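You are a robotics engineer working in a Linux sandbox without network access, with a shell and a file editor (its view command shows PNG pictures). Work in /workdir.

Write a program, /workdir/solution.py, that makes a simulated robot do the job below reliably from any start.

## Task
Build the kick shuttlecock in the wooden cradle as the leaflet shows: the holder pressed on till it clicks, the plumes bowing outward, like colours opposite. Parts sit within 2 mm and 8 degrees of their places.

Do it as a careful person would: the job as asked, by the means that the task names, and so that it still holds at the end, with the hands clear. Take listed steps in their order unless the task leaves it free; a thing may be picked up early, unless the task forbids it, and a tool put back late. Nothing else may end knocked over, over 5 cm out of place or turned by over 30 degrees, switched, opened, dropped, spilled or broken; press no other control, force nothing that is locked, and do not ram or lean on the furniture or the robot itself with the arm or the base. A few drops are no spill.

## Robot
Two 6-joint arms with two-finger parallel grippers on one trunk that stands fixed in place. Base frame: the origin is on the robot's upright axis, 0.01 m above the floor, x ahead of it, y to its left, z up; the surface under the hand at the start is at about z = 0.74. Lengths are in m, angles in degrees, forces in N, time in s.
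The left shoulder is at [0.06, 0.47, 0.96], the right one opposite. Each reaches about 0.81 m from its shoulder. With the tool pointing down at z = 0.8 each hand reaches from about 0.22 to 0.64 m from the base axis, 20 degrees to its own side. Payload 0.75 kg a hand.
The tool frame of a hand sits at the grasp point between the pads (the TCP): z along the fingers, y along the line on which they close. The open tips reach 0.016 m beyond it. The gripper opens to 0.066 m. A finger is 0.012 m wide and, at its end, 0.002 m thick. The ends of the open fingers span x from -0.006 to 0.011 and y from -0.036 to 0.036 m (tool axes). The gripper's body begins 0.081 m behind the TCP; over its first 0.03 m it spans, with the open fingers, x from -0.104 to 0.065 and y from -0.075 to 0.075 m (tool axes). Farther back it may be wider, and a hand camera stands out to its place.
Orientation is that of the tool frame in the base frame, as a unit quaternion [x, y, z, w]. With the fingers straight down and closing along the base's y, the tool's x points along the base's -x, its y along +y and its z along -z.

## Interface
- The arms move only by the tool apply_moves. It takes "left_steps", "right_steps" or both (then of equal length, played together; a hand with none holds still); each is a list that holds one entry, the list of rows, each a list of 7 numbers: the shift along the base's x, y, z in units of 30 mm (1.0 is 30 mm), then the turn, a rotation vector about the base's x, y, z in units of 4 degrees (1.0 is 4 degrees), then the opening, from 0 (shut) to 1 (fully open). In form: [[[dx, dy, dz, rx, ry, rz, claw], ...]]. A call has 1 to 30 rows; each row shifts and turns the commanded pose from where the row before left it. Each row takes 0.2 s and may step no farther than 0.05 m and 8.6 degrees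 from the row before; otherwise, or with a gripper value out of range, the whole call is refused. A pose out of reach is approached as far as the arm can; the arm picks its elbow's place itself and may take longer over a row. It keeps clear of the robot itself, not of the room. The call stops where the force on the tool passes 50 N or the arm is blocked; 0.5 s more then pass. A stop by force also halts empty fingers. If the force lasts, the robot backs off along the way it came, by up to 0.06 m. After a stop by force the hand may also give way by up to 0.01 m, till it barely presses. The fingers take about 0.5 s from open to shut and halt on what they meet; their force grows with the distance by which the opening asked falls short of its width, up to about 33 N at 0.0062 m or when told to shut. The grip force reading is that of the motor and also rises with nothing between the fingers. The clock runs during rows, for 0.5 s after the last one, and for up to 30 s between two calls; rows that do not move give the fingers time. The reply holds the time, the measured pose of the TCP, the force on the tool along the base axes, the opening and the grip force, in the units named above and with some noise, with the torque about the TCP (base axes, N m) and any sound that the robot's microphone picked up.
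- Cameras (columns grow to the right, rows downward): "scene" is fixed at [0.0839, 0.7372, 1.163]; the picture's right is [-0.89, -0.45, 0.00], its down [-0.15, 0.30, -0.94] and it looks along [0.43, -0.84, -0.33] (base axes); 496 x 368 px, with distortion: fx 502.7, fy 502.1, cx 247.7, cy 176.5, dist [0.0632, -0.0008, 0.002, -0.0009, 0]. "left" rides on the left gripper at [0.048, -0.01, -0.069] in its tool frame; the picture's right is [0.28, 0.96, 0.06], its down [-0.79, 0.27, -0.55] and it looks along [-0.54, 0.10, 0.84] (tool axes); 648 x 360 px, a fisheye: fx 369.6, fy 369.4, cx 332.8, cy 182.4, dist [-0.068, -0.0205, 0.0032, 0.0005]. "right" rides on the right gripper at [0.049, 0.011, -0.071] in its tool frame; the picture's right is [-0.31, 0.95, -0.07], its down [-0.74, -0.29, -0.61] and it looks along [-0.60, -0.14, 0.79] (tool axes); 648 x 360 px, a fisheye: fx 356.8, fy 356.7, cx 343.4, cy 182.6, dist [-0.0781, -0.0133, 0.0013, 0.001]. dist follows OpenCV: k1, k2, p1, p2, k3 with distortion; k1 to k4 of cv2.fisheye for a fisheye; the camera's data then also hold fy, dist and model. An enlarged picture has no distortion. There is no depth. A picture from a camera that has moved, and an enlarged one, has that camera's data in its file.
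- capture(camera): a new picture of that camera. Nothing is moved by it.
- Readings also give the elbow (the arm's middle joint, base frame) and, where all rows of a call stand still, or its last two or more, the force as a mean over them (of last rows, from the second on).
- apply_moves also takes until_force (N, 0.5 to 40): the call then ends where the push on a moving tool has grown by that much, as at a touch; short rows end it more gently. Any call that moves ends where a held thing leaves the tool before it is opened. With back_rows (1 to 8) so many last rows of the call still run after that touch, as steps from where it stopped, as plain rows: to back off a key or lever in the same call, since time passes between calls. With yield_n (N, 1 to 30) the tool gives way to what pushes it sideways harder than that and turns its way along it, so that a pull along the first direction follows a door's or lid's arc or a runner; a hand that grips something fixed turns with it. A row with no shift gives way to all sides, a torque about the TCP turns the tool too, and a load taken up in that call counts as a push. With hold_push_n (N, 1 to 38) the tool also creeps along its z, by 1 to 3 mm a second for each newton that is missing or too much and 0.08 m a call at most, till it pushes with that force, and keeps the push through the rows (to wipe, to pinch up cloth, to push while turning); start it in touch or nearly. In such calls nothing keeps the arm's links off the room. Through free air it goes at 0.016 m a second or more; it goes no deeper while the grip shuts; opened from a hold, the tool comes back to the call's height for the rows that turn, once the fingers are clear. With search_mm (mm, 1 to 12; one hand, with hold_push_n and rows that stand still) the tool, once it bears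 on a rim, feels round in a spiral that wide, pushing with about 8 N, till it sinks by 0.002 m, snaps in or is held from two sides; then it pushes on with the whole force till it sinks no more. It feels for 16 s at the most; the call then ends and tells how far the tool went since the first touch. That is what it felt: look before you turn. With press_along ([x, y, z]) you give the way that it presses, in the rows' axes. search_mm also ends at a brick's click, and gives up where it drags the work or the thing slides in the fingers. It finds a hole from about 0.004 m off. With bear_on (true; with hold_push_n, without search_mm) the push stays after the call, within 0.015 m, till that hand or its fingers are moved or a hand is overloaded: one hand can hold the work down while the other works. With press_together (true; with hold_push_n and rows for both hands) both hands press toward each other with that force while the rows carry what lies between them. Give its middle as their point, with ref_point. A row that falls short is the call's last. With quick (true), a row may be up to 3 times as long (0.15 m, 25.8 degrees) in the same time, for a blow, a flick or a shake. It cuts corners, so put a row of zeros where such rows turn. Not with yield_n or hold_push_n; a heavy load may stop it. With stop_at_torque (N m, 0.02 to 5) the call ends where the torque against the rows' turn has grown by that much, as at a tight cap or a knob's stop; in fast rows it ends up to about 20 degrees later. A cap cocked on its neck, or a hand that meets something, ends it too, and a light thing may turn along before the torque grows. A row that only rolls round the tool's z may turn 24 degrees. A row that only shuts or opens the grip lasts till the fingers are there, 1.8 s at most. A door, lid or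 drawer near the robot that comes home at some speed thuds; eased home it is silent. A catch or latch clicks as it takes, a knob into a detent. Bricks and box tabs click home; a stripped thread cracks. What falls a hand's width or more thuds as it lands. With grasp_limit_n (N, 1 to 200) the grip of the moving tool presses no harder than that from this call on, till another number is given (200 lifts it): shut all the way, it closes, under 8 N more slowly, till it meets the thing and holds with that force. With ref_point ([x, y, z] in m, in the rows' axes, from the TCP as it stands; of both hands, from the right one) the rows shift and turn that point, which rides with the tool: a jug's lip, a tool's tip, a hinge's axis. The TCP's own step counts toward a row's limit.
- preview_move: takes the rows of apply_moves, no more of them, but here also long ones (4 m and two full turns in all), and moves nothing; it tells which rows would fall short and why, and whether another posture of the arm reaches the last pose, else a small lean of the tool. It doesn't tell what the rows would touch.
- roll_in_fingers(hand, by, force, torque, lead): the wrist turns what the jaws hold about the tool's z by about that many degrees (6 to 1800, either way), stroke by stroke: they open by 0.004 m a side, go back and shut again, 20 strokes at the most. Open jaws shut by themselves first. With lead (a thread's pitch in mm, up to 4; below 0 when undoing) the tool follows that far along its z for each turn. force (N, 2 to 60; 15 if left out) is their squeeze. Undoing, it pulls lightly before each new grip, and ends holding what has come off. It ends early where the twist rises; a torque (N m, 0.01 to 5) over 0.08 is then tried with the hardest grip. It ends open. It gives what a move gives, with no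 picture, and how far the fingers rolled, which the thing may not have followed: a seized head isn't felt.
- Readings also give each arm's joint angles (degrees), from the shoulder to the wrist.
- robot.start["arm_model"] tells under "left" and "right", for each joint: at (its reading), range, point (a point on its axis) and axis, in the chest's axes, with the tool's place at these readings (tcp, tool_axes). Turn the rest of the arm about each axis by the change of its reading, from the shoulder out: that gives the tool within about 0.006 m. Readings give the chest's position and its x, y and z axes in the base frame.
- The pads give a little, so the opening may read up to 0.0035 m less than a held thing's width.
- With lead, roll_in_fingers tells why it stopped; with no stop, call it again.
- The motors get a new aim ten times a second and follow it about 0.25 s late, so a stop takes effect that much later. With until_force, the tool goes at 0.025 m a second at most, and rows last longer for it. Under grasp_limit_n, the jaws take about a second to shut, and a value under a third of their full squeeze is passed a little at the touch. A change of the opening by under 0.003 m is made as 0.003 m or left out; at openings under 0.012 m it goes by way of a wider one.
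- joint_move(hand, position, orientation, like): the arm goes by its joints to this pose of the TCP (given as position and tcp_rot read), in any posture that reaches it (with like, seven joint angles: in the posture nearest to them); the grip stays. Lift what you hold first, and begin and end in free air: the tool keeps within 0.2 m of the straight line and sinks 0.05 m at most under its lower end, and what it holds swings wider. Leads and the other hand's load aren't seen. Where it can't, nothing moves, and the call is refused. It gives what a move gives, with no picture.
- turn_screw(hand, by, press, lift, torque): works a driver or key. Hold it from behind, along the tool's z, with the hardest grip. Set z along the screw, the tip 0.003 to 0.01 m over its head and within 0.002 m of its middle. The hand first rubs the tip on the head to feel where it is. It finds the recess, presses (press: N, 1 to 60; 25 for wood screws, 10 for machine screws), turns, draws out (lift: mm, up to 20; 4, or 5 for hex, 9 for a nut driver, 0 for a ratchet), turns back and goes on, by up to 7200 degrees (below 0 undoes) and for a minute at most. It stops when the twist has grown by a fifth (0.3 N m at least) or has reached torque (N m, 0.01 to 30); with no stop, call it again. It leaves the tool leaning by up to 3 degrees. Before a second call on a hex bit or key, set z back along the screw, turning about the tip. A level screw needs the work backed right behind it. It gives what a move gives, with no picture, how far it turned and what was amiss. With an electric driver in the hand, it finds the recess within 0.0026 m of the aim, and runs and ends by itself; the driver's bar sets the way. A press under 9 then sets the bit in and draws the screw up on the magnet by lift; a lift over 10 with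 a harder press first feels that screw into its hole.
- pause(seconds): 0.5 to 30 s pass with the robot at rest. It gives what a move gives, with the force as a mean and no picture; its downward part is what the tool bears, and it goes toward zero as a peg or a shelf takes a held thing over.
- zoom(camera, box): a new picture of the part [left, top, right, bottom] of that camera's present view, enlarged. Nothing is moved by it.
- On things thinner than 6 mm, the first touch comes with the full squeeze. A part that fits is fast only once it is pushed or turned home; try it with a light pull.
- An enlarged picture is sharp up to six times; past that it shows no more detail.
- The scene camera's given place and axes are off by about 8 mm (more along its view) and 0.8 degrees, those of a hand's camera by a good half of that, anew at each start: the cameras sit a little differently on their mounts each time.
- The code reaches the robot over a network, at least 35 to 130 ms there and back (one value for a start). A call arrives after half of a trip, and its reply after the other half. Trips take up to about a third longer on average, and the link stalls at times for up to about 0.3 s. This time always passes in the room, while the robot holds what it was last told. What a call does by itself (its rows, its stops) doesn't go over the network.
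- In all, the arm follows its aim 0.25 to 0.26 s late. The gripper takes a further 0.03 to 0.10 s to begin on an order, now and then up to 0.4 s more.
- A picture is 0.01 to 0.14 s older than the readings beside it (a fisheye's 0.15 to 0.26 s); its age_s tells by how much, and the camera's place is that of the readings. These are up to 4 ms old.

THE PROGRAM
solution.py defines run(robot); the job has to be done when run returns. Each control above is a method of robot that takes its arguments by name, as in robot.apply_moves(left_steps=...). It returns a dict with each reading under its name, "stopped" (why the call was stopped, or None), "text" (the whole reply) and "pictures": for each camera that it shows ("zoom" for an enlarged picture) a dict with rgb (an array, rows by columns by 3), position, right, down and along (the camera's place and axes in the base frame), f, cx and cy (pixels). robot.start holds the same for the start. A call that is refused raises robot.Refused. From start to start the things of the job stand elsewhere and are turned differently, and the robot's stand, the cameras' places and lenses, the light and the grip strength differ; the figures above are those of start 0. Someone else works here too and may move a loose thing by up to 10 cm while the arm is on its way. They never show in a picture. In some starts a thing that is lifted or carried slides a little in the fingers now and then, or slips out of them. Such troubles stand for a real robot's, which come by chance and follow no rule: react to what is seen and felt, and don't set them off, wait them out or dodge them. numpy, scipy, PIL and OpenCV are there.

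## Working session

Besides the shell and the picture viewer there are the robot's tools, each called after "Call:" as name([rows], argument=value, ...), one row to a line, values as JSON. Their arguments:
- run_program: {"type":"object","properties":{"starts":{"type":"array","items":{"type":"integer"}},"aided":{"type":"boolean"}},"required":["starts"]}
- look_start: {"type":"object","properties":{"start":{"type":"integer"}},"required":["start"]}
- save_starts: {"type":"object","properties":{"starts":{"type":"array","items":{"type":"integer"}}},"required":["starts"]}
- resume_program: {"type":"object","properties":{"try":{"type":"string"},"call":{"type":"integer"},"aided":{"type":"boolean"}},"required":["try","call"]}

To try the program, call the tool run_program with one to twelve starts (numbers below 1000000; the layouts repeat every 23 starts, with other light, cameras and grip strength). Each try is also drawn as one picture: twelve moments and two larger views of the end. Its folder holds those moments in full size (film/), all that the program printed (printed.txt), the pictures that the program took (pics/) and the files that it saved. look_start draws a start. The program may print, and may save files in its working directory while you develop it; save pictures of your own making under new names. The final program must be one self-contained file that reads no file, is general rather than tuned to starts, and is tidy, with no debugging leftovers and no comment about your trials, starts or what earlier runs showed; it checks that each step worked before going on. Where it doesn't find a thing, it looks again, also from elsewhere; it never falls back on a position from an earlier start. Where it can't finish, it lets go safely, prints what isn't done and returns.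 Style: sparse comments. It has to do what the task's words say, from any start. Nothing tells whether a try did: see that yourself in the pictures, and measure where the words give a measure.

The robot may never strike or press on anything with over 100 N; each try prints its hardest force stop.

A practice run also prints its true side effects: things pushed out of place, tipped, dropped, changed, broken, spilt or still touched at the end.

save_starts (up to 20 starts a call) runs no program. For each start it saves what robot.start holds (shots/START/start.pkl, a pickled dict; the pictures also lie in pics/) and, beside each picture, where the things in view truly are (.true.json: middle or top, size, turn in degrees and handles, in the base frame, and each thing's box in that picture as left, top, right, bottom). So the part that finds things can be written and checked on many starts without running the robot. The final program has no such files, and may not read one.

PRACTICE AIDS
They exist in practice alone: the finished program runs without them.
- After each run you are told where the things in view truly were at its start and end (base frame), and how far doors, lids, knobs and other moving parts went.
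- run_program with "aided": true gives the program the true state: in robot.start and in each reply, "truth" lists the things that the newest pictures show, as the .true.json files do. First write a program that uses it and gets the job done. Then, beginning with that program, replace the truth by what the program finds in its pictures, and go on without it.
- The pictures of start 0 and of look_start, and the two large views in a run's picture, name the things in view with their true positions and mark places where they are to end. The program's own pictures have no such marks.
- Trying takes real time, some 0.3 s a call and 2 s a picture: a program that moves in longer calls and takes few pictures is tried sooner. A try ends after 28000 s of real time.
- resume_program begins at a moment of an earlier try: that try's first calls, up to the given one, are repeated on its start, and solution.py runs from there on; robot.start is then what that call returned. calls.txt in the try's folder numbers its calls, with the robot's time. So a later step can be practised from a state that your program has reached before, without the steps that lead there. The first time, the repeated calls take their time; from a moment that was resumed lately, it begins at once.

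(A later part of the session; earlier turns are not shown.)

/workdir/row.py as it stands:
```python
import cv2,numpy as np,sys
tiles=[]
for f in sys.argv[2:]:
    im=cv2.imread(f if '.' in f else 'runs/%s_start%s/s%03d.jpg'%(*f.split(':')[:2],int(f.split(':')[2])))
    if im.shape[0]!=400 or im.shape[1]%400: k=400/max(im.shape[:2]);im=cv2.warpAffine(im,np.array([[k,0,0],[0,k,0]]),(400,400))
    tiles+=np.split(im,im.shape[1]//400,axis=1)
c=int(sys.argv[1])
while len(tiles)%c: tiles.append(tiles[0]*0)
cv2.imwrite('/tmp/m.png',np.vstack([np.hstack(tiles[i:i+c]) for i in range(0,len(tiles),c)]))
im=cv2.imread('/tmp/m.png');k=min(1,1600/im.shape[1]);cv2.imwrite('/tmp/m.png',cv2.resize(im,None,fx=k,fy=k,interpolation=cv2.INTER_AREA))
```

```bash
cd /workdir; rm -rf old/src_052; cp -r src old/src_052; rm -f resume.txt; df -h /workdir | tail -1; free -m; cat src/dev.py | head -130
```

```text
/dev/vda        252G   27G   55G  33% /
               total        used        free      shared  buff/cache   available
Mem:            3984         418        3223          13         639        3566
Swap:              0           0           0


import pickle, time, io
np.set_printoptions(suppress=True, linewidth=220, precision=2)
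_T0 = time.time()
LOGFILE = 'log.txt'
def log(*a):
    if LOGFILE is None:
        print(*a); return
    with open(LOGFILE, 'a') as f:
        print(f'[{time.time()-_T0:.0f}]', *[round(float(x), 3) if isinstance(x, float) else x for x in a], file=f)
def pack(v):
    d = {k: x for k, x in v.__dict__.items() if not k.startswith('_') and k not in ('image', 'clear')}
    d['rgb'] = cv2.imencode('.png', v.rgb)[1]
    return d
def unpack(d):
    v = View.__new__(View); v.__dict__.update(d); v.rgb = cv2.imdecode(d['rgb'], 1); v.shift = np.zeros(3)
    return v

def overlay(view, outlines, crop=None, size=480):
    os_ = [o for o in outlines if o.view is view]
    P = [(view.project(w), t / o.weight.clip(1e-9)) for o in os_ for w, m, t in [o.pull(0.2 * MM)]]
    lo, span = np.zeros(2), float(view.size.max())
    if crop and P:
        a = np.concatenate([p for p, _ in P]); span = np.ptp(a, axis=0).max() * crop + 8; lo = (a.min(0) + a.max(0)) / 2 - span / 2
    k = size / span
    im = cv2.warpAffine(view.rgb, np.array([[k, 0, -lo[0] * k], [0, k, -lo[1] * k]]), (size, size), flags=cv2.INTER_CUBIC)
    im = np.uint8(255 * (im / 255) ** 0.8)
    for p, t in P:
        for q, w in zip((p - lo) * k, t):
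            cv2.circle(im, tuple(int(x) for x in (q * 16).clip(-1e6, 1e6)), 14, (0, 255, 255) if w > .5 else (255, 0, 0), -1, cv2.LINE_AA, 4)
    return im

def restore(b, W):
    for a in b.arms.values(): a.correct(W['err'][a.side]); a.white = W['white'][a.side]
    for p, T in zip(b.parts, W['T']): p.T, p.scale = T, W['scale']
    b.decoys = [Body(b.washer.shape, T, W['scale']) for T in W['decoys']]
    b.table, b.room, b.marks, b.edges = W['table'], W['room'], W['marks'], W.get('edges')
    b.cradle.T = b.cradle.T @ turn('z', -np.round(np.arctan2(b.cradle.T[1, 0], b.cradle.T[0, 0]) / (np.pi / 2)) * np.pi / 2)

MD = np.repeat([MM, DEG], 3)
def note(reply, arm):
    if reply['stopped'] or reply.get('heard'): log('  NOTE', reply['time'], reply['stopped'], reply.get('heard'))

LIMIT = 4200
DEV = dict(cache=False)
def where_raised():
    import traceback, sys
    return '>'.join(f.name for f in traceback.extract_tb(sys.exc_info()[2])[1:])
class Counting:
    def __init__(self, robot): self._r, self.n = robot, 0; self.start = robot.start; self.Refused = robot.Refused
    def __getattr__(self, k):
        def call(**kw):
            t = time.time(); r = getattr(self._r, k)(**kw); self.n += 1; self.last = r
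            with open('times.txt', 'a') as f: print(self.n, k, round(t - _T0, 1), round(time.time() - t, 1), r.get('time'), round(time.process_time(), 1), file=f)
            if time.time() - _T0 > LIMIT: raise KeyError('dev time limit')
            return r
        return call

def checkpoint(job, label):
    robot = job.arms['left'].robot
    if not isinstance(robot, Counting): return
    idx = {id(p): i for i, p in enumerate(job.parts)}
    S = dict(n=robot.n, start=robot.start, table=job.table, edges=job.edges, room=job.room, marks=job.marks, decoys=[(d.T, d.scale) for d in job.decoys],
             parts=[dict(T=p.T, scale=p.scale, hand=p.hand, seat=p.seat, aims=p.aims) for p in job.parts],
             arms={s: {k: getattr(a, k) for k in ('error', 'white', 'clicked', 'opening', 'command', 'band', 'doubt', 'q', 'gap', 'wrench')} for s, a in job.arms.items()})
    pickle.dump(S, open(f'ck{robot.n}.pkl', 'wb')); log('CHECKPOINT', robot.n, label)

def load_checkpoint(path, robot):
    S = pickle.load(open(path, 'rb')); robot.start, robot.n = S['start'], S['n']; job = Job(robot)
    job.table, job.room, job.marks, job.edges = S['table'], S['room'], S['marks'], S.get('edges')
    if job.edges is None and S['parts'][0]['T'] is not None:
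        C = S['parts'][0]['T']; job.edges = np.array([(*-C[:2, k], C[:2, k] @ C[:2, 3] - 0.22) for k in (0, 1)])
    job.decoys = [Body(job.washer.shape, *d) for d in S['decoys']]
    for p, d in zip(job.parts, S['parts']): p.__dict__.update(d)
    for s, d in S['arms'].items(): job.arms[s].__dict__.update(d); job.arms[s].correct(d['error'])
    return job

def keep_views(job, views):
    keep_views.n = getattr(keep_views, 'n', 0) + 1
    pickle.dump([pack(v) for v in views], open(f'views{keep_views.n}.pkl', 'wb')); checkpoint(job, f'survey {keep_views.n} of {len(views)} views')

def dev_job(robot):
    import os
    cache = DEV['cache']
    robot = Counting(robot)
    n = int(os.getcwd().split('start')[-1].split('_')[0])
    if robot.start['time'] > 0: snap.job = load_checkpoint(open('/workdir/resume.txt').read().strip(), robot)
    else: snap.job = cached(robot, Job) if cache and os.path.exists(f'/workdir/sv/w{n}.pkl') else Job(robot)
    DEV['known'] = snap.job.marks is not None and not any(p.hand for p in snap.job.parts)
    return snap.job

def new_picture():
    new_picture.n = getattr(new_picture, 'n', -1) + 1
    if hasattr(snap, 'job'): snap.before = [p.T for p in snap.job.parts]
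    return new_picture.n

def record(arm, before, aim, rows):
    import sys
    with open('moves.pkl', 'ab') as f:
        pickle.dump(dict(side=arm.side, q0=before, q=arm.q, aim0=aim, aim=arm.aim, band=arm.band, doubt=np.diag(arm.doubt), sag=arm.sag(arm.q), rows=rows,
                         wrench=arm.wrench, kind=sys._getframe(2).f_code.co_name, n=arm.robot.n), f)

def snap(label, views, doubts=None, wobble=0):
    if doubts:
        keep = {p: (p.T, p.match, p.seen) for p in doubts}
        fit({p: FIXED for p in doubts}, views, 3 * MM, snap.job.known(), wobble)
        for p in doubts: p.T, p.match, p.seen = keep[p]
    snap.n = getattr(snap, 'n', 0) + 1
    if LOGFILE == 'log.txt':
        pickle.dump(dict(views=[{k: x for k, x in v.__dict__.items() if k not in ('image', 'clear', 'rgb')} for v in views], before=snap.before,
                         parts=[dict(T=p.T, hand=p.hand, seat=p.seat) for p in snap.job.parts]), open(f's{snap.n:03d}.pkl', 'wb'))
    im = np.hstack([overlay(v, fit.outlines, 1.25, 400) for v in views[-3:]])
    cv2.putText(im, f'{snap.n} {label}', (4, 392), 0, .5, (255, 255, 0))
    cv2.imwrite(f's{snap.n:03d}.jpg', im[..., ::-1]); return f'#{snap.n}'

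def cached(robot, cls):
    import os
    n = int(os.getcwd().split('start')[-1]); b = cls(robot); restore(b, pickle.load(open(f'/workdir/sv/w{n}.pkl', 'rb')))
    return b
```

Call:
run_program(starts=[90,96,47,48,52,53,54,55,58,86])

```text
start 90: the program ran to its end; ended at 1167 s after 628 calls; force stops 0; side effects: none; picture: runs/052_start90/film.png
truly, at the start (base frame, m): rubber foot middle [0.428, 0.012, 0.771], turned 42.0 degrees; steel washer middle [0.473, -0.09, 0.777], turned 84.0 degrees; red disc middle [0.402, -0.098, 0.777], turned -71.0 degrees; yellow disc middle [0.543, -0.081, 0.777], turned -92.0 degrees; pink plume middle [0.572, -0.291, 0.763], turned -66.0 degrees; green plume middle [0.641, -0.309, 0.763], turned 66.0 degrees; pink plume middle [0.41, -0.182, 0.763], turned -62.0 degrees; green plume middle [0.665, -0.187, 0.763], turned 37.0 degrees; feather holder middle [0.251, -0.309, 0.771], turned -41.0 degrees; feather block middle [0.412, -0.345, 0.769], turned 82.0 degrees; peg board middle [0.479, -0.088, 0.77], turned -83.0 degrees; tension disc middle [0.56, 0.033, 0.779], turned 66.0 degrees; folded red t-shirt middle [0.501, -0.625, 0.789], turned -99.0 degrees; tension disc middle [0.588, 0.094, 0.779], turned 66.0 degrees; folded red t-shirt middle [0.505, -0.621, 0.768], turned -101.0 degrees; tension buffer middle [0.628, 0.002, 0.773], turned 66.0 degrees
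truly, at the end (base frame, m): rubber foot middle [0.47, -0.213, 0.783], turned -34.0 degrees; red disc middle [0.471, -0.213, 0.783], turned -91.0 degrees; yellow disc middle [0.471, -0.213, 0.786], turned -47.0 degrees; pink plume middle [0.463, -0.243, 0.86], turned -100.0 degrees; green plume middle [0.501, -0.216, 0.86], turned -10.0 degrees; pink plume middle [0.479, -0.183, 0.86], turned 80.0 degrees; green plume middle [0.44, -0.204, 0.86], turned 170.0 degrees; feather holder middle [0.47, -0.213, 0.8], turned -10.0 degrees; feather block middle [0.412, -0.345, 0.769], turned 82.0 degrees; folded red t-shirt middle [0.501, -0.625, 0.789], turned -99.0 degrees; folded red t-shirt middle [0.505, -0.621, 0.768], turned -101.0 degrees; spool seat middle [0.613, 0.532, 0.763], turned 124.0 degrees; thread spool middle [0.681, 0.528, 0.788], turned 130.0 degrees
The shuttlecock is built.

start 96: the program ran to its end; ended at 1209 s after 632 calls; force stops 0; side effects: none; picture: runs/052_start96/film.png
truly, at the start (base frame, m): rubber foot middle [0.452, 0.09, 0.767], turned 102.0 degrees; steel washer middle [0.515, -0.004, 0.773], turned 50.0 degrees; red disc middle [0.586, -0.026, 0.774], turned -86.0 degrees; yellow disc middle [0.444, 0.015, 0.774], turned 61.0 degrees; pink plume middle [0.324, -0.008, 0.758], turned -44.0 degrees; green plume middle [0.346, 0.175, 0.758], turned -16.0 degrees; pink plume middle [0.496, -0.02, 0.763], turned 16.0 degrees; green plume middle [0.587, -0.042, 0.763], turned 32.0 degrees; feather holder middle [0.374, 0.053, 0.767], turned 7.0 degrees; feather block middle [0.409, -0.21, 0.784], turned -117.0 degrees; tension disc middle [0.486, 0.195, 0.773], turned 41.0 degrees; tension buffer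 middle [0.53, 0.143, 0.767], turned 41.0 degrees; thread guide middle [0.578, 0.088, 0.791], turned 41.0 degrees; tension disc middle [0.533, 0.236, 0.773], turned 41.0 degrees; peg board middle [0.521, -0.007, 0.766], turned -106.0 degrees; parts board middle [0.557, 0.16, 0.766], turned -139.0 degrees
truly, at the end (base frame, m): rubber foot middle [0.408, -0.061, 0.779], turned 43.0 degrees; red disc middle [0.408, -0.061, 0.78], turned -22.0 degrees; yellow disc middle [0.408, -0.062, 0.782], turned 139.0 degrees; pink plume middle [0.415, -0.03, 0.86], turned 78.0 degrees; green plume middle [0.439, -0.072, 0.86], turned -12.0 degrees; pink plume middle [0.401, -0.093, 0.86], turned -102.0 degrees; green plume middle [0.377, -0.055, 0.86], turned 168.0 degrees; feather holder middle [0.408, -0.061, 0.797], turned 78.0 degrees; folded red t-shirt middle [0.411, -0.474, 0.784], turned -103.0 degrees; folded red t-shirt middle [0.415, -0.471, 0.764], turned -105.0 degrees; feather block middle [0.409, -0.21, 0.784], turned -117.0 degrees; tension disc middle [0.533, 0.236, 0.773], turned 41.0 degrees
The shuttlecock is built.

start 47: the program ran to its end; ended at 1665 s after 844 calls; force stops 0; side effects: none; picture: runs/052_start47/film.png
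truly, at the start (base frame, m): rubber foot middle [0.278, -0.188, 0.763], turned -87.0 degrees; steel washer middle [0.432, -0.006, 0.768], turned -91.0 degrees; red disc middle [0.363, 0.007, 0.769], turned -102.0 degrees; yellow disc middle [0.501, -0.018, 0.769], turned 68.0 degrees; pink plume middle [0.46, 0.075, 0.754], turned 65.0 degrees; green plume middle [0.496, -0.152, 0.763], turned 50.0 degrees; pink plume middle [0.339, -0.101, 0.754], turned -175.0 degrees; green plume middle [0.577, -0.128, 0.754], turned 99.0 degrees; feather holder middle [0.272, -0.021, 0.763], turned 48.0 degrees; feather block middle [0.43, -0.223, 0.761], turned -111.0 degrees; peg board middle [0.438, -0.007, 0.762], turned -100.0 degrees; tension disc middle [0.516, 0.15, 0.77], turned 55.0 degrees; folded red t-shirt middle [0.465, -0.507, 0.781], turned -100.0 degrees; folded red t-shirt middle [0.469, -0.504, 0.76], turned -102.0 degrees; tension disc middle [0.554, 0.203, 0.77], turned 55.0 degrees; tension buffer middle [0.574, 0.108, 0.764], turned 55.0 degrees
truly, at the end (base frame, m): rubber foot middle [0.442, -0.095, 0.774], turned -175.0 degrees; steel washer middle [0.442, -0.095, 0.772], turned -75.0 degrees; red disc middle [0.442, -0.095, 0.775], turned -99.0 degrees; yellow disc middle [0.442, -0.095, 0.777], turned 99.0 degrees; pink plume middle [0.441, -0.126, 0.851], turned -99.0 degrees; green plume middle [0.473, -0.096, 0.851], turned -9.0 degrees; pink plume middle [0.449, -0.065, 0.851], turned 81.0 degrees; green plume middle [0.412, -0.086, 0.851], turned 171.0 degrees; feather holder middle [0.442, -0.095, 0.792], turned 81.0 degrees; folded red t-shirt middle [0.465, -0.507, 0.781], turned -100.0 degrees; folded red t-shirt middle [0.469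, -0.504, 0.76], turned -102.0 degrees; feather block middle [0.43, -0.223, 0.761], turned -111.0 degrees; spool seat middle [0.607, 0.596, 0.755], turned 105.0 degrees
Trouble: the feather holder is not where it was expected
The shuttlecock is built.

start 48: the program ran to its end; ended at 1264 s after 635 calls; force stops 0; side effects: none; picture: runs/052_start48/film.png
truly, at the start (base frame, m): rubber foot middle [0.503, 0.018, 0.762], turned -94.0 degrees; steel washer middle [0.465, 0.093, 0.768], turned 125.0 degrees; red disc middle [0.398, 0.092, 0.768], turned 106.0 degrees; yellow disc middle [0.533, 0.095, 0.768], turned 99.0 degrees; pink plume middle [0.586, -0.189, 0.755], turned 61.0 degrees; green plume middle [0.263, -0.128, 0.755], turned 132.0 degrees; pink plume middle [0.34, 0.03, 0.755], turned -150.0 degrees; green plume middle [0.49, -0.072, 0.755], turned 81.0 degrees; feather holder middle [0.3, 0.106, 0.762], turned 52.0 degrees; feather block middle [0.398, -0.156, 0.76], turned -98.0 degrees; peg board middle [0.471, 0.093, 0.761], turned -89.0 degrees; tension disc middle [0.567, 0.215, 0.769], turned 95.0 degrees; tension disc middle [0.562, 0.276, 0.769], turned 95.0 degrees; tension buffer middle [0.634, 0.221, 0.764], turned 95.0 degrees; brass pillar middle [0.629, 0.282, 0.773], turned 95.0 degrees; parts board middle [0.636, 0.252, 0.762], turned -85.0 degrees
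truly, at the end (base frame, m): rubber foot middle [0.438, -0.015, 0.774], turned -107.0 degrees; steel washer middle [0.438, -0.015, 0.772], turned 156.0 degrees; red disc middle [0.438, -0.015, 0.774], turned 150.0 degrees; yellow disc middle [0.438, -0.015, 0.776], turned 107.0 degrees; pink plume middle [0.43, -0.043, 0.846], turned -97.0 degrees; green plume middle [0.467, -0.015, 0.846], turned -7.0 degrees; pink plume middle [0.445, 0.014, 0.846], turned 83.0 degrees; green plume middle [0.409, -0.011, 0.846], turned 173.0 degrees; feather holder middle [0.438, -0.015, 0.79], turned -7.0 degrees; folded red t-shirt middle [0.489, -0.424, 0.781], turned -96.0 degrees; folded red t-shirt middle [0.492, -0.421, 0.76], turned -99.0 degrees; tension disc middle [0.562, 0.276, 0.769], turned 95.0 degrees
The shuttlecock is built.

start 52: the program ran to its end; ended at 1357 s after 684 calls; force stops 0; side effects: none; picture: runs/052_start52/film.png
truly, at the start (base frame, m): rubber foot middle [0.318, 0.059, 0.754], turned 139.0 degrees; steel washer middle [0.458, 0.16, 0.76], turned 122.0 degrees; red disc middle [0.531, 0.183, 0.761], turned -56.0 degrees; yellow disc middle [0.386, 0.137, 0.761], turned 124.0 degrees; pink plume middle [0.605, 0.046, 0.745], turned -23.0 degrees; green plume middle [0.688, 0.091, 0.743], turned -180.0 degrees; pink plume middle [0.494, -0.161, 0.745], turned -119.0 degrees; green plume middle [0.459, -0.033, 0.745], turned 121.0 degrees; feather holder middle [0.318, -0.038, 0.754], turned 9.0 degrees; peg board middle [0.464, 0.162, 0.753], turned -73.0 degrees; tension disc middle [0.504, 0.272, 0.761], turned 112.0 degrees; tension disc middle [0.479, 0.335, 0.761], turned 112.0 degrees; feather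 block middle [0.527, -0.087, 0.752], turned -79.0 degrees; tension buffer middle [0.572, 0.3, 0.755], turned 112.0 degrees; brass pillar middle [0.547, 0.362, 0.763], turned 112.0 degrees; parts board middle [0.565, 0.333, 0.753], turned -68.0 degrees
truly, at the end (base frame, m): rubber foot middle [0.499, 0.038, 0.767], turned -146.0 degrees; steel washer middle [0.499, 0.038, 0.764], turned -148.0 degrees; red disc middle [0.499, 0.037, 0.767], turned -26.0 degrees; yellow disc middle [0.499, 0.038, 0.77], turned -163.0 degrees; pink plume middle [0.503, 0.005, 0.849], turned -80.0 degrees; green plume middle [0.466, 0.036, 0.849], turned -170.0 degrees; pink plume middle [0.489, 0.07, 0.849], turned 100.0 degrees; green plume middle [0.531, 0.047, 0.849], turned 10.0 degrees; feather holder middle [0.499, 0.038, 0.785], turned 10.0 degrees; tension disc middle [0.479, 0.335, 0.761], turned 112.0 degrees; brass pillar middle [0.547, 0.362, 0.763], turned 112.0 degrees; tension disc middle [0.504, 0.272, 0.761], turned 112.0 degrees; brass thumb nut middle [0.622, 0.389, 0.757], turned 112.0 degrees; parts board middle [0.565, 0.333, 0.753], turned -68.0 degrees; thread guide middle [0.646, 0.329, 0.78], turned 112.0 degrees; tension buffer middle [0.572, 0.3, 0.755], turned 112.0 degrees
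The shuttlecock is built.

start 53: the program ran to its end; ended at 1565 s after 758 calls; force stops 0; side effects: none; picture: runs/052_start53/film.png
truly, at the start (base frame, m): rubber foot middle [0.348, 0.098, 0.757], turned -158.0 degrees; steel washer middle [0.513, 0.04, 0.763], turned -115.0 degrees; red disc middle [0.583, 0.037, 0.763], turned -59.0 degrees; yellow disc middle [0.442, 0.041, 0.763], turned 89.0 degrees; pink plume middle [0.59, -0.083, 0.747], turned 139.0 degrees; green plume middle [0.417, -0.159, 0.747], turned 49.0 degrees; pink plume middle [0.382, -0.031, 0.749], turned -103.0 degrees; green plume middle [0.606, -0.131, 0.746], turned 31.0 degrees; feather holder middle [0.282, -0.084, 0.757], turned -143.0 degrees; tension disc middle [0.526, 0.155, 0.763], turned 100.0 degrees; tension disc middle [0.515, 0.214, 0.763], turned 100.0 degrees; peg board middle [0.518, 0.039, 0.756], turned -91.0 degrees; brass pillar middle [0.58, 0.226, 0.768], turned 100.0 degrees; tension buffer middle [0.591, 0.166, 0.758], turned 100.0 degrees; parts board middle [0.59, 0.197, 0.756], turned -80.0 degrees; feather block middle [0.497, -0.231, 0.755], turned -101.0 degrees
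truly, at the end (base frame, m): rubber foot middle [0.475, -0.084, 0.769], turned 155.0 degrees; red disc middle [0.475, -0.083, 0.769], turned -32.0 degrees; yellow disc middle [0.475, -0.084, 0.772], turned 10.0 degrees; pink plume middle [0.474, -0.114, 0.845], turned -95.0 degrees; green plume middle [0.445, -0.079, 0.845], turned 175.0 degrees; pink plume middle [0.479, -0.053, 0.845], turned 85.0 degrees; green plume middle [0.505, -0.09, 0.845], turned -5.0 degrees; feather holder middle [0.475, -0.084, 0.786], turned -95.0 degrees; folded red t-shirt middle [0.553, -0.49, 0.775], turned -92.0 degrees; folded red t-shirt middle [0.556, -0.486, 0.754], turned -95.0 degrees; feather block middle [0.497, -0.231, 0.755], turned -101.0 degrees
Trouble: the pink plume is not where it was expected
The shuttlecock is built.

start 54: the program ran to its end; ended at 1214 s after 603 calls; force stops 0; side effects: none; picture: runs/052_start54/film.png
truly, at the start (base frame, m): rubber foot middle [0.406, 0.32, 0.759], turned 67.0 degrees; steel washer middle [0.428, 0.228, 0.765], turned -50.0 degrees; red disc middle [0.494, 0.254, 0.766], turned 96.0 degrees; yellow disc middle [0.36, 0.202, 0.766], turned 117.0 degrees; pink plume middle [0.483, -0.08, 0.74], turned 79.0 degrees; green plume middle [0.324, -0.047, 0.749], turned 179.0 degrees; pink plume middle [0.632, 0.135, 0.751], turned 129.0 degrees; green plume middle [0.59, 0.089, 0.751], turned -77.0 degrees; feather holder middle [0.319, 0.085, 0.759], turned -37.0 degrees; tension disc middle [0.61, 0.373, 0.765], turned 126.0 degrees; peg board middle [0.432, 0.23, 0.758], turned -69.0 degrees; feather block middle [0.508, 0.007, 0.776], turned -91.0 degrees; brass pillar middle [0.664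, 0.412, 0.769], turned 126.0 degrees; tension disc middle [0.646, 0.323, 0.765], turned 126.0 degrees; parts board middle [0.686, 0.39, 0.758], turned -54.0 degrees; tension buffer middle [0.7, 0.362, 0.76], turned 126.0 degrees
truly, at the end (base frame, m): rubber foot middle [0.501, 0.123, 0.771], turned -34.0 degrees; steel washer middle [0.501, 0.123, 0.769], turned -123.0 degrees; red disc middle [0.501, 0.123, 0.771], turned 96.0 degrees; yellow disc middle [0.501, 0.123, 0.774], turned 13.0 degrees; pink plume middle [0.497, 0.091, 0.849], turned -91.0 degrees; green plume middle [0.532, 0.124, 0.849], turned -1.0 degrees; pink plume middle [0.498, 0.154, 0.849], turned 89.0 degrees; green plume middle [0.469, 0.119, 0.849], turned 179.0 degrees; feather holder middle [0.501, 0.123, 0.788], turned -91.0 degrees; tension disc middle [0.61, 0.373, 0.765], turned 126.0 degrees; folded red t-shirt middle [0.593, -0.279, 0.777], turned -90.0 degrees; peg board middle [0.432, 0.232, 0.758], turned -69.0 degrees; brass pillar middle [0.664, 0.412, 0.769], turned 126.0 degrees
The shuttlecock is built.

start 55: the program ran to its end; ended at 1467 s after 709 calls; force stops 0; side effects: none; picture: runs/052_start55/film.png
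truly, at the start (base frame, m): 
truly, at the end (base frame, m): rubber foot middle [0.481, 0.019, 0.782], turned -70.0 degrees; steel washer middle [0.481, 0.019, 0.78], turned -149.0 degrees; red disc middle [0.481, 0.019, 0.782], turned -23.0 degrees; yellow disc middle [0.481, 0.019, 0.785], turned -74.0 degrees; pink plume middle [0.479, -0.012, 0.859], turned -92.0 degrees; green plume middle [0.512, 0.014, 0.859], turned -2.0 degrees; pink plume middle [0.479, 0.05, 0.859], turned 88.0 degrees; green plume middle [0.45, 0.023, 0.859], turned 178.0 degrees; feather holder middle [0.481, 0.019, 0.799], turned -2.0 degrees; folded red t-shirt middle [0.564, -0.384, 0.788], turned -91.0 degrees; folded red t-shirt middle [0.567, -0.38, 0.767], turned -94.0 degrees; tension disc middle [0.543, 0.263, 0.776], turned 115.0 degrees; brass pillar middle [0.603, 0.292, 0.779], turned 115.0 degrees
Trouble: the green plume is not where it was expected
The shuttlecock is built.

start 58: the program ran to its end; ended at 1303 s after 692 calls; force stops 0; side effects: none; picture: runs/052_start58/film.png
truly, at the start (base frame, m): rubber foot middle [0.315, -0.045, 0.766], turned -138.0 degrees; steel washer middle [0.512, -0.002, 0.772], turned -100.0 degrees; red disc middle [0.438, 0.017, 0.773], turned 71.0 degrees; yellow disc middle [0.585, -0.022, 0.773], turned 88.0 degrees; pink plume middle [0.653, -0.255, 0.759], turned -175.0 degrees; green plume middle [0.311, -0.216, 0.757], turned -167.0 degrees; pink plume middle [0.433, -0.07, 0.764], turned -36.0 degrees; green plume middle [0.597, -0.307, 0.757], turned -113.0 degrees; feather holder middle [0.28, 0.054, 0.766], turned -108.0 degrees; feather block middle [0.513, -0.233, 0.764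], turned -98.0 degrees; peg board middle [0.517, -0.004, 0.765], turned -105.0 degrees; folded red t-shirt middle [0.508, -0.536, 0.783], turned -97.0 degrees; tension disc middle [0.607, 0.099, 0.772], turned 70.0 degrees; folded red t-shirt middle [0.511, -0.532, 0.762], turned -100.0 degrees
truly, at the end (base frame, m): rubber foot middle [0.464, -0.126, 0.779], turned -165.0 degrees; steel washer middle [0.465, -0.126, 0.777], turned -37.0 degrees; red disc middle [0.465, -0.126, 0.779], turned 89.0 degrees; yellow disc middle [0.465, -0.126, 0.782], turned 138.0 degrees; pink plume middle [0.461, -0.159, 0.861], turned -95.0 degrees; green plume middle [0.496, -0.133, 0.861], turned -5.0 degrees; pink plume middle [0.471, -0.094, 0.861], turned 85.0 degrees; green plume middle [0.431, -0.127, 0.861], turned 175.0 degrees; feather holder middle [0.464, -0.126, 0.797], turned -95.0 degrees; folded red t-shirt middle [0.508, -0.536, 0.783], turned -97.0 degrees; folded red t-shirt middle [0.511, -0.532, 0.762], turned -100.0 degrees; feather block middle [0.513, -0.233, 0.764], turned -98.0 degrees
The shuttlecock is built.

start 86: the program ran to its end; ended at 1517 s after 816 calls; force stops 0; side effects: none; picture: runs/052_start86/film.png
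truly, at the start (base frame, m): rubber foot middle [0.47, 0.095, 0.773], turned -154.0 degrees; steel washer middle [0.445, -0.044, 0.779], turned 97.0 degrees; red disc middle [0.519, -0.051, 0.78], turned 79.0 degrees; yellow disc middle [0.371, -0.037, 0.78], turned 98.0 degrees; pink plume middle [0.334, -0.246, 0.769], turned -2.0 degrees; green plume middle [0.609, -0.099, 0.763], turned 166.0 degrees; pink plume middle [0.435, -0.165, 0.766], turned 12.0 degrees; green plume middle [0.63, -0.288, 0.763], turned 153.0 degrees; feather holder middle [0.417, -0.098, 0.773], turned 35.0 degrees; peg board middle [0.452, -0.044, 0.772], turned -95.0 degrees; feather block middle [0.434, -0.278, 0.771], turned -90.0 degrees; tension disc middle [0.562, 0.055, 0.779], turned 71.0 degrees; tension disc middle [0.582, 0.112, 0.779], turned 71.0 degrees; tension buffer middle [0.624, 0.034, 0.773], turned 71.0 degrees; brass pillar middle [0.644, 0.09, 0.783], turned 71.0 degrees; parts board middle [0.639, 0.06, 0.772], turned -109.0 degrees
truly, at the end (base frame, m): rubber foot middle [0.492, -0.152, 0.786], turned 115.0 degrees; red disc middle [0.492, -0.151, 0.786], turned 34.0 degrees; yellow disc middle [0.493, -0.152, 0.789], turned 174.0 degrees; pink plume middle [0.482, -0.183, 0.866], turned -101.0 degrees; green plume middle [0.46, -0.147, 0.867], turned 169.0 degrees; pink plume middle [0.495, -0.119, 0.866], turned 79.0 degrees; green plume middle [0.525, -0.154, 0.867], turned -11.0 degrees; feather holder middle [0.492, -0.152, 0.804], turned -11.0 degrees; folded red t-shirt middle [0.515, -0.564, 0.791], turned -100.0 degrees; folded red t-shirt middle [0.518, -0.561, 0.77], turned -103.0 degrees; feather block middle [0.434, -0.278, 0.771],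 turned -90.0 degrees
Trouble: the left arm was stopped: stopped in row 5 (left hand): the arm was blocked; the commanded pose is now the measured one
The shuttlecock is built.
```

```bash
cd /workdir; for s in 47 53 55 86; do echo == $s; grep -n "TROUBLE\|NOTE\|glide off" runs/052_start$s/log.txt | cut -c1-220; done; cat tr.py
```

```text
== 47
130:[791] TROUBLE the feather holder is not where it was expected build>mount>take>close_on
161:[1051]   NOTE 731.0 None snap
== 53
137:[821]   NOTE 514.3 None snap
145:[863] TROUBLE the pink plume is not where it was expected build>mount>take>close_on
== 55
157:[998]   NOTE 702.0 None snap
258:[1477] TROUBLE the green plume is not where it was expected build>mount>regrasp>hand_over>close_on
== 86
139:[885]   NOTE 559.6 None snap
329:[1722]   NOTE 1284.1 stopped in row 5 (left hand): the arm was blocked; the commanded pose is now the measured one None
330:[1722] TROUBLE the left arm was stopped: stopped in row 5 (left hand): the arm was blocked; the commanded pose is now the measured one build>mount>insert>step>settle>glide>play
356:[1846]   glide off left [-0.96 43.82 10.21] [ 0.22  0.9  -9.  ]
import sys,re
# tr.py run:start t0 t1 : log lines between times
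r,s=sys.argv[1].split(':');a,b=int(sys.argv[2]),int(sys.argv[3])
for l in open(f'runs/{r}_start{s}/log.txt'):
    m=re.match(r'\[(\d+)\]',l)
    if m and a<=int(m[1])<=b:
        l=re.sub(r'(\d\.\d)\d+(?=[^\[]*\])',r'\1',l);l=re.sub(r'(\d\.\d\d)\d+',r'\1',l);l=re.sub(r'\s+',' ',l).replace('[ ','[').replace(' ]',']').replace(' plume','')
        if 'refit' in l and len(sys.argv)<5: l=re.sub(r'\] \[[^\]]*\] #','] #',l)
        print(l[:170])
```

View /workdir/runs/052_start86/film.png

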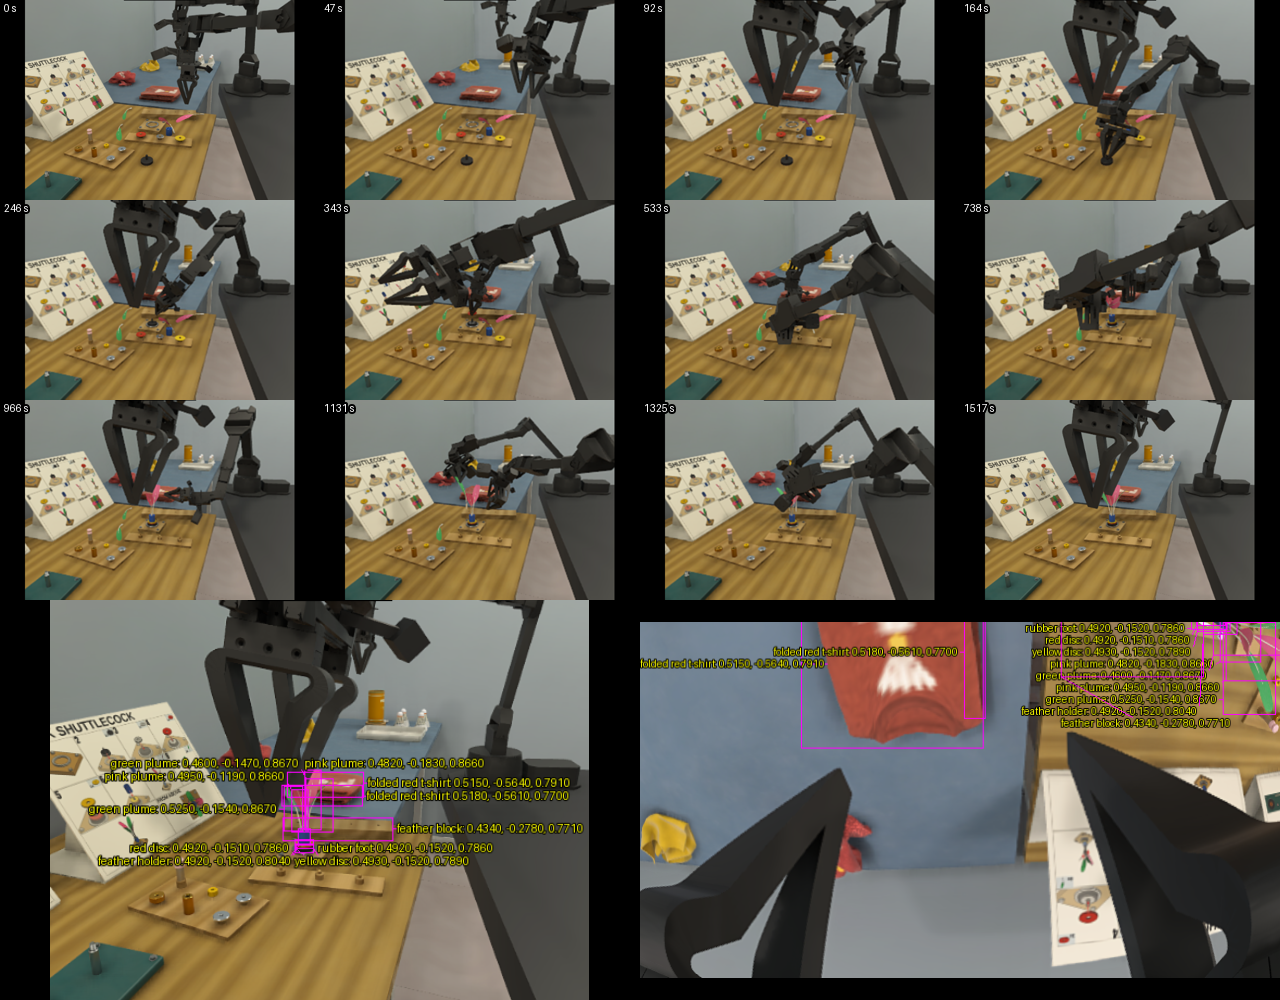

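```bash
cd /workdir; python tr.py 052:86 1560 1900 | cut -c1-160 | tail -75
```

```text
[1565] refit green 0.73 235 0 [0.6 0.7 0.7] #125 
[1565] off [1.0 0.3 12.7 0.9 -2.0 -1.0] [1.6 1.2 2.8] [28.6 -0.4 109.7] 
[1575] refit green 0.72 206 0 [0.6 0.7 0.7] #126 
[1575] off [0.6 -0.5 11.3 1.0 -1.7 -0.3] [3.4 0.9 1.6] [28.1 -0.0 109.8] 
[1604] refit green 0.71 270 0 [0.6 0.7 0.7] #127 
[1604] off [-0.3 -0.4 0.1 -3.4 3.8 -0.7] 
[1604] CHECKPOINT 635 done green 
[1604] direct [1.8 1.3] 
[1605] pick green right 4.62 0.01 [0.2 0. 30.0] [0.2 0.5 -0.8] [23.2 57.4 58.4 35.6 40.8 84.2] 
[1613] close green 0.85 284 [-0.0 -0.2 0.0 -0.5 -0.6 -0.3] #128 
[1617] close green 0.84 264 [-0.5 -0.3 -0.3 -0.4 -0.6 -0.2] #129 
[1619] close green 0.83 262 [0.1 -0.1 -0.6 -0.2 -0.4 -0.2] #130 
[1622] close green 0.83 266 [-0.3 -0.4 -0.4 -0.7 -0.9 -0.3] #131 
[1629] refit green 0.75 109 0 [] #132 
[1629] hold 1.7 [-0.3 -0.2 0.3 -2.1 1.8 0.7] pinch [0.7 -0.3 30.7] 
[1629] room 20.0 
[1629] direct or taken inf 3.32 
[1629] handover 1.44 [41.1 44.7 57.6 92.9 48.0 2.0] [21.1 19.6 122.4 124.8 88.9 -73.8] [0.4 0.0 1.0] [38.3 0. 124.4] 
[1631] path right 11 -0.0 [2.0 20.] 
[1646] refit green 0.70 156 0 [] #133 
[1646] hold 1.7 [1.7 1.0 -0.9 0.3 -2.9 -1.2] pinch [1.0 -0.3 29.4] 
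[1647] close green 0.64 71 [-0.0 0.6 1.2 -0.3 -0.3 0.4] #134 
[1650] close green 0.62 54 [0.1 1.2 1.5 -0.5 -0.5 0.8] #135 
[1653] close green 0.61 49 [0.4 1.9 1.5 -0.5 -0.5 1.3] #136 
[1655] close green 0.59 47 [0.5 2.3 1.6 -0.5 -0.5 1.5] #137 
[1662] refit green 0.66 172 5 [] #138 
[1662] hold 0.7 [-0.2 -3.3 4.8 -2.4 3.4 2.4] pinch [39.4 0.3 124.8] 
[1662] room 20.0 
[1662] direct or taken 0.31 4.83 
[1662] CHECKPOINT 678 held green 
[1681] refit green 0.74 69 0 [0.6 0.7 0.7] #139 
[1681] off [-15.0 3.0 38.9 1.1 -0.5 -1.0] [-5.4 7. 1.3] [39.7 0.3 125.6] 
[1681] insert green left 0.31 [47. 44.6 67.7 103.9 33.0 29.1] [6.5 32.8 96.6 62.0 67.9 -82.1] 
[1686] refit green 0.67 92 3 [0.6 0.7 0.7] #140 
[1686] off [-1.6 0.9 23.8 -1.0 0.5 4.9] [-5.8 5.6 2.6] [40.1 0.1 125.5] 
[1688] path right 25 -0.0 [20. 20.] 
[1704] refit green 0.77 261 0 [0.6 0.7 0.7] #141 
[1704] off [-1.7 3.1 23.3 0.5 0.5 4.6] [-5.8 5.6 2.6] [40.6 -0.5 125.9] 
[1714] refit green 0.79 271 0 [0.6 0.7 0.6] #142 
[1714] off [0.4 -0.3 15.8 0.3 0.3 0.9] [1.6 -2.4 -0.3] [40.4 -0.8 126.1] 
[1719] refit green 0.79 185 0 [0.6 0.6 0.6] #143 
[1719] off [1.5 -0.8 13.6 -0.4 -0.2 1.1] [3.4 -4.5 2.2] [41.0 -0.7 126.3] 
[1722] NOTE 1284.1 stopped in row 5 (left hand): the arm was blocked; the commanded pose is now the measured one None 
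[1722] TROUBLE the left arm was stopped: stopped in row 5 (left hand): the arm was blocked; the commanded pose is now the measured one build>mount>insert>step>s
[1725] refit green 0.50 7 1 [] #144 
[1725] hold 0.3 [-0.5 -0.6 -0.2 -0.5 0.1 0.7] pinch [40.5 -0.8 126.6] 
[1726] path right 18 -1.19 [20. 20.] 
[1743] refit green 0.79 268 0 [] #145 
[1743] hold 0.3 [0.6 0.5 0.7 1.4 -0.8 -0.4] pinch [40.3 -1.9 126.4] 
[1744] direct [1.9 1.3] 
[1744] room 20.0 
[1744] direct or taken 2.17 5.00 
[1744] CHECKPOINT 715 held green 
[1759] refit green 0.74 78 0 [0.6 0.7 0.7] #146 
[1759] off [-13.5 0.7 33.1 -0.4 0.3 -0.4] [8. -8.8 0.3] [40.1 -1.9 126.3] 
[1759] insert green left 2.17 [44.8 48.3 62.3 99.4 40.6 32.8] [5.8 33.2 96.8 62.2 68.3 -83.2] 
[1768] refit green 0.64 75 11 [0.6 0.7 0.7] #147 
[1768] off [-0.1 -1.1 25.2 -0.1 0.7 1.5] [-6.3 4.9 -0.6] [39.8 -1.9 126.1] 
[1769] path right 17 -0.0 [20. 20.] 
[1785] refit green 0.76 296 0 [0.6 0.7 0.7] #148 
[1785] off [-0.1 0.9 25.0 1.2 0.7 -0.3] [-6.3 4.9 -0.6] [40.0 -1.5 126.2] 
[1797] refit green 0.77 306 0 [0.6 0.7 0.7] #149 
[1797] off [0.9 0.5 15.2 1.1 0.5 0.3] [-6.7 7.6 1.4] [40.2 -1.2 126.2] 
[1805] refit green 0.77 304 0 [0.6 0.7 0.7] #150 
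[1805] off [0.9 -0.0 16.4 1.4 0.9 0.8] [-4.8 6.3 1.2] [40.3 -1.5 126.1] 
[1811] refit green 0.77 306 0 [0.6 0.7 0.7] #151 
[1811] off [-0.4 0.1 16.7 1.8 1.2 0.5] [-3.6 3.2 -0.6] [40.4 -1.4 126.1] 
[1815] refit green 0.78 232 0 [0.7 0.7 0.7] #152 
[1815] off [-0.7 0.1 10.7 0.8 0.4 0.1] [0.8 -1.7 1.8] [40.1 -1.2 125.8] 
[1846] glide off left [-0.9 43.8 10.2] [0.2 0.9 -9.] 
[1848] refit green 0.72 312 0 [0.7 0.7 0.7] #153 
[1848] off [0.4 -0.3 0.0 0.8 -3.8 -0.4] 
[1848] CHECKPOINT 760 done green 
```

```bash
cd /workdir; sed -n 95,250p src/b_arm.py
```

```text
        return self.chain.fk(self.q)

    def sag(self, q):
        """How far the arm's own weight bends each joint."""
        shoulder, elbow, wrist = self.nominal.links(q)
        levers = SAG @ [elbow - shoulder, wrist - elbow, self.nominal.fk(q)[:3, 2]]
        return dot(np.cross(UP, levers), self.nominal.jacobian(q)[3:].T)

    def slack(self, q):
        """Half of each joint's dead band, which grows with its load."""
        out = norm((self.nominal.links(q)[2] - self.nominal.shoulder)[:2])
        return np.array([0.28, 0.25 + 1.7 * out ** 2, 0.42, 0.12, 0.09, 0.26]) * DEG

    @property
    def aim(self):
        return self.nominal.refine(self.command, self.q)

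    @property
    def lead(self):
        """How far each joint's aim is ahead of it."""
        return self.aim + self.sag(self.q) - self.q

    def anchor(self, lead):
        """Works out the commanded pose, which the robot does not tell."""
        self.command = self.nominal.fk(self.q - self.sag(self.q) + lead)
        self.forget_bands()

    def jitter(self, shifts, turns):
        """The joints' covariance after so many shifts and turns of the commanded pose."""
        noise = inv(self.nominal.jacobian(self.q)) * MOVE_NOISE
        return noise * np.repeat([shifts, turns], 3) @ noise.T

    def forget_bands(self):
        slack, middle = self.slack(self.q), self.jitter(9, 2) + np.eye(6) * (0.1 * DEG) ** 2
        self.band = np.outer([-1, 1], slack)
        self.doubt = np.tile(middle, (2, 2)) + np.kron(2 * np.eye(2) - 1, np.diag(slack / 4) ** 2)

    def play(self, poses, free=True, **options):
        """Sends the commanded pose through these poses, one row each; a free move tells about the dead bands."""
        before, aim, command = self.q, self.aim, self.command
        for first in range(0, len(poses), 30):
            rows, told = [], self.command
            for T in poses[first:first + 30]:
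                step = between(told, T)
                step = np.r_[step[:3].round(4), (step[3:] / DEG).round(1) * DEG]
                told = nudged(told, step)
                rows.append(np.r_[step[:3] / 0.03, step[3:] / (4 * DEG), self.opening / OPEN].tolist())
            reply = self.robot.apply_moves(**{self.side + '_steps': [rows]}, **options)
            self.read(reply)
            self.command = told
            note(reply, self)  # dev
            if reply['stopped'] or 'out of reach' in reply['text'] or np.abs(self.lead).max() > 12 * DEG:
                self.anchor(-self.wrench @ self.nominal.jacobian(self.q) / STIFFNESS * [0.5, 1, 1, 0, 0, 0])
                raise Trouble(f'the {self.side} arm was stopped: {reply["stopped"] or "out of reach"}')
        record(self, before, aim, len(poses))  # dev
        if free:
            self.learn_bands(self.q - before, self.aim - aim, norm(between(command, self.command)[3:]) > 0.05 * DEG)

    def learn_bands(self, moved, told, turned):
        """Kalman step: a joint that has just moved rests at the edge of its dead band."""
        if np.abs(moved).max() > 10 * DEG:
            self.forget_bands()
        self.doubt = self.doubt + np.tile(self.jitter(0.4, 2 * turned), (2, 2)) + np.eye(12) * (0.03 * DEG) ** 2
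        lead, way = self.lead, np.sign(moved) * (np.abs(moved) > 0.09 * DEG) * (moved * told > 0)
        side, joint = np.nonzero([(way < 0) | (way == 0) & (lead < self.band[0]), (way > 0) | (way == 0) & (lead > self.band[1])])
        k = 6 * side + joint
        overshoot = np.minimum(0.08 * DEG + 0.03 * abs(moved), 0.5 * DEG)
        gain = self.doubt[:, k] @ inv(self.doubt[np.ix_(k, k)] + (self.jitter(1, 0) + np.diag(overshoot ** 2))[np.ix_(joint, joint)])
        band = self.band + (gain @ (lead[joint] - self.band[side, joint])).reshape(2, 6)
        self.doubt = self.doubt - gain @ self.doubt[k]
        bias = 0.15 * band.mean(0)
        self.command, self.band = self.nominal.fk(self.aim - bias), band - bias

    def swing(self, goal):
        """Goes straight to these joint positions."""
        aim = goal - self.sag(goal) + np.clip((goal - self.q) / DEG, -1, 1) * self.slack(goal)
        fine = self.nominal.fk(np.linspace(self.aim, aim, 200))
        steps = between(fine[:-1], fine[1:])
        length = np.r_[0, np.cumsum(np.maximum(norm(steps[:, :3]) / 0.028, norm(steps[:, 3:]) / (4.5 * DEG)))]
        marks = np.linspace(0, length[-1], int(length[-1]) + 2)[1:-1]
        self.play(list(fine[np.searchsorted(length, marks)]) + [fine[-1]] * 3)

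    def glide(self, goal):
        """A straight move in which each joint is told to lead by its dead band."""
        step = between(self.T, goal)
        count = int(max(norm(step[:3]) / (4 * MM), norm(step[3:]) / (2 * DEG))) + 1
        path = [self.q]
        for T in nudged(self.T, np.outer(np.r_[1:count + 1, count] / count, step)):
            path.append(self.chain.refine(T, path[-1]))
        if np.abs(np.diff(path, axis=0)).max() > 20 * DEG:
            raise Trouble(f'a straight way is out of the {self.side} arm\'s reach')
        need = path[-1] - self.q
        lead = np.select([need < -0.1 * DEG, need > 0.1 * DEG], self.band, self.lead)
        self.play([self.nominal.fk(q - self.sag(q) + lead) for q in path])
        log('  glide off', self.side, step[:3] / MM, between(goal, self.T)[:3] / MM) if norm(between(goal, self.T)[:3]) > 7 * MM else 0  # dev

    def creep(self, point, miss, within):
        """A small move of a point of the tool: the pure shift with the least expected error."""
        rng = np.random.default_rng(0)
        J = self.chain.jacobian(self.q)
        effect = J[:3] - skew(self.T[:3, :3] @ point) @ J[3:]
        told = inv(self.nominal.jacobian(self.aim))[:, :3]
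        luck = rng.multivariate_normal(np.zeros(12), self.doubt, 16, check_valid='ignore').reshape(-1, 2, 6)
        luck += rng.normal(0, MOVE_NOISE[:3], (16, 1, 3)) @ told.T
        room = self.band - self.lead + np.r_[luck, -luck]
        best = np.zeros((1, 3))
        for spread in np.geomspace(norm(miss) + 4 * MM, 0.15 * MM, 5):
            shifts = np.r_[best, np.resize(best, (600, 3)) + rng.normal(0, spread, (600, 3))].round(4)
            shifts = shifts[norm(shifts) > 0.6 * MM]
            change = (shifts @ told.T)[:, None]
            errors = ((change - np.clip(change, room[:, 0], room[:, 1])) @ effect.T - miss) / within
            cost = np.sum(errors.var(1) + 4 * errors.mean(1) ** 2, axis=1)
            best = shifts[np.argsort(cost)[:20]]
        self.play([shifted(self.command, best[0])] * 2)

    def settle(self, goal, point, within, tries):
        """Brings a point of the tool to where the goal pose has it, within a tolerance on each axis; false if it is held off."""
        for attempt in range(tries + 1):
            miss = apply(goal, point) - apply(self.T, point)
            if attempt == tries or attempt and (norm(miss) > 10 * MM or norm(self.wrench[:3]) > 18):
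                break
            if norm(miss) > 9 * MM or norm(between(self.T, goal)[3:]) > 2.5 * DEG:
                self.glide(goal)
            elif norm(miss / within) > 1:
                self.creep(point, miss, within)
            else:
                break
        return norm(miss) < 10 * MM

    def grip(self, opening, force=200):
        if abs(opening - self.opening) > MM or not opening:
            self.opening = opening
            self.play([self.command] * 3, grasp_limit_n=force)

    def press(self, point, force, shift):
        """Pushes down at a point of the tool by winding up the soft joints; shift is how the work should give way."""
        J = self.chain.jacobian(self.q)
        bend = (J[:3] - skew(self.T[:3, :3] @ point) @ J[3:]).T @ (-force * UP) / STIFFNESS + inv(J)[:, :3] @ (shift * [1, 1, 0.6])
        lead, rows = self.lead, int(force / 4) + 2
        poses = list(self.nominal.fk(np.linspace(self.aim, self.aim + bend, 2 * rows)))
        self.play(poses + poses[-1:] * 2, free=False)
        log('  pressed', force, self.wrench[:3], self.T[:3, 3] / MM, shift / MM)  # dev
        poses = list(self.nominal.fk(np.linspace(self.aim, self.q - self.sag(self.q) + lead, rows)))
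        self.play(poses + poses[-1:], free=False)

    def zoom(self, direction, half_angle):
        """Enlarged picture round a direction given in the camera's axes."""
        lens = self.lens
        theta = np.arccos(unit(direction)[2])
        radius = theta * (1 + np.polyval(np.r_[lens['dist'][::-1], 0], theta ** 2))
        middle = unit(direction[:2]) * radius * lens['f'] + [lens['cx'], lens['cy']]
        size = lens['rgb'].shape[1::-1]
        half = max(half_angle * lens['f'], 30)
        middle = np.clip(middle, 0, size)
        box = np.r_[np.clip(middle - half, 0, size), np.clip(middle + half, 0, size)]
        picture = self.robot.zoom(camera=self.side, box=[int(round(x)) for x in box])['pictures']['zoom']
```

```bash
cd /workdir; cat t61.py | head -30; grep -n "128[0-9]\.\|127[0-9]\." runs/052_start86/times.txt | tail -14; python row.py 1 052:86:142 052:86:143 052:86:144; ls runs/052_start86/film | head -20
```

```text
exec(open('cu.py').read())
r='%s_start%s'%tuple(sys.argv[1].split(':'));job=ckjob(r)
for m in moves(r):
    if any(int(a)<=m['n']<=int(b) for a,b in zip(sys.argv[2::2],sys.argv[3::2])):
        T=job.arms[m['side']].chain.fk(m['q']); print(m['n'],m['side'][0],m['kind'],m['rows'],((apply(T,PINCH)-job.table*UP)/MM).round(1),m['wrench'][:3],(m['q']/DEG).round(1))
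515:515 zoom 1284.3 1.7 None 134.1
516:516 apply_moves 1286.2 11.5 930.3 134.3
692:692 apply_moves 1697.9 3.0 1270.7 182.8
693:693 apply_moves 1701.0 1.2 1272.3 182.8
696:696 apply_moves 1704.4 1.7 1274.8 183.3
697:697 apply_moves 1706.2 0.8 1275.8 183.3
698:698 apply_moves 1707.0 0.8 1276.8 183.3
699:699 apply_moves 1707.8 0.8 1277.9 183.3
700:700 apply_moves 1708.6 3.0 1278.9 183.4
701:701 apply_moves 1711.6 0.8 1280.0 183.4
704:704 apply_moves 1714.3 2.7 1281.5 183.7
707:707 apply_moves 1719.4 2.5 1284.1 183.9
708:708 apply_moves 1721.9 2.1 1286.7 184.0
710:710 apply_moves 1726.0 1.8 1289.2 184.7
00_0s.png
01_47s.png
02_92s.png
03_164s.png
04_246s.png
05_343s.png
06_533s.png
07_738s.png
08_966s.png
09_1131s.png
10_1325s.png
11_1517s.png
```

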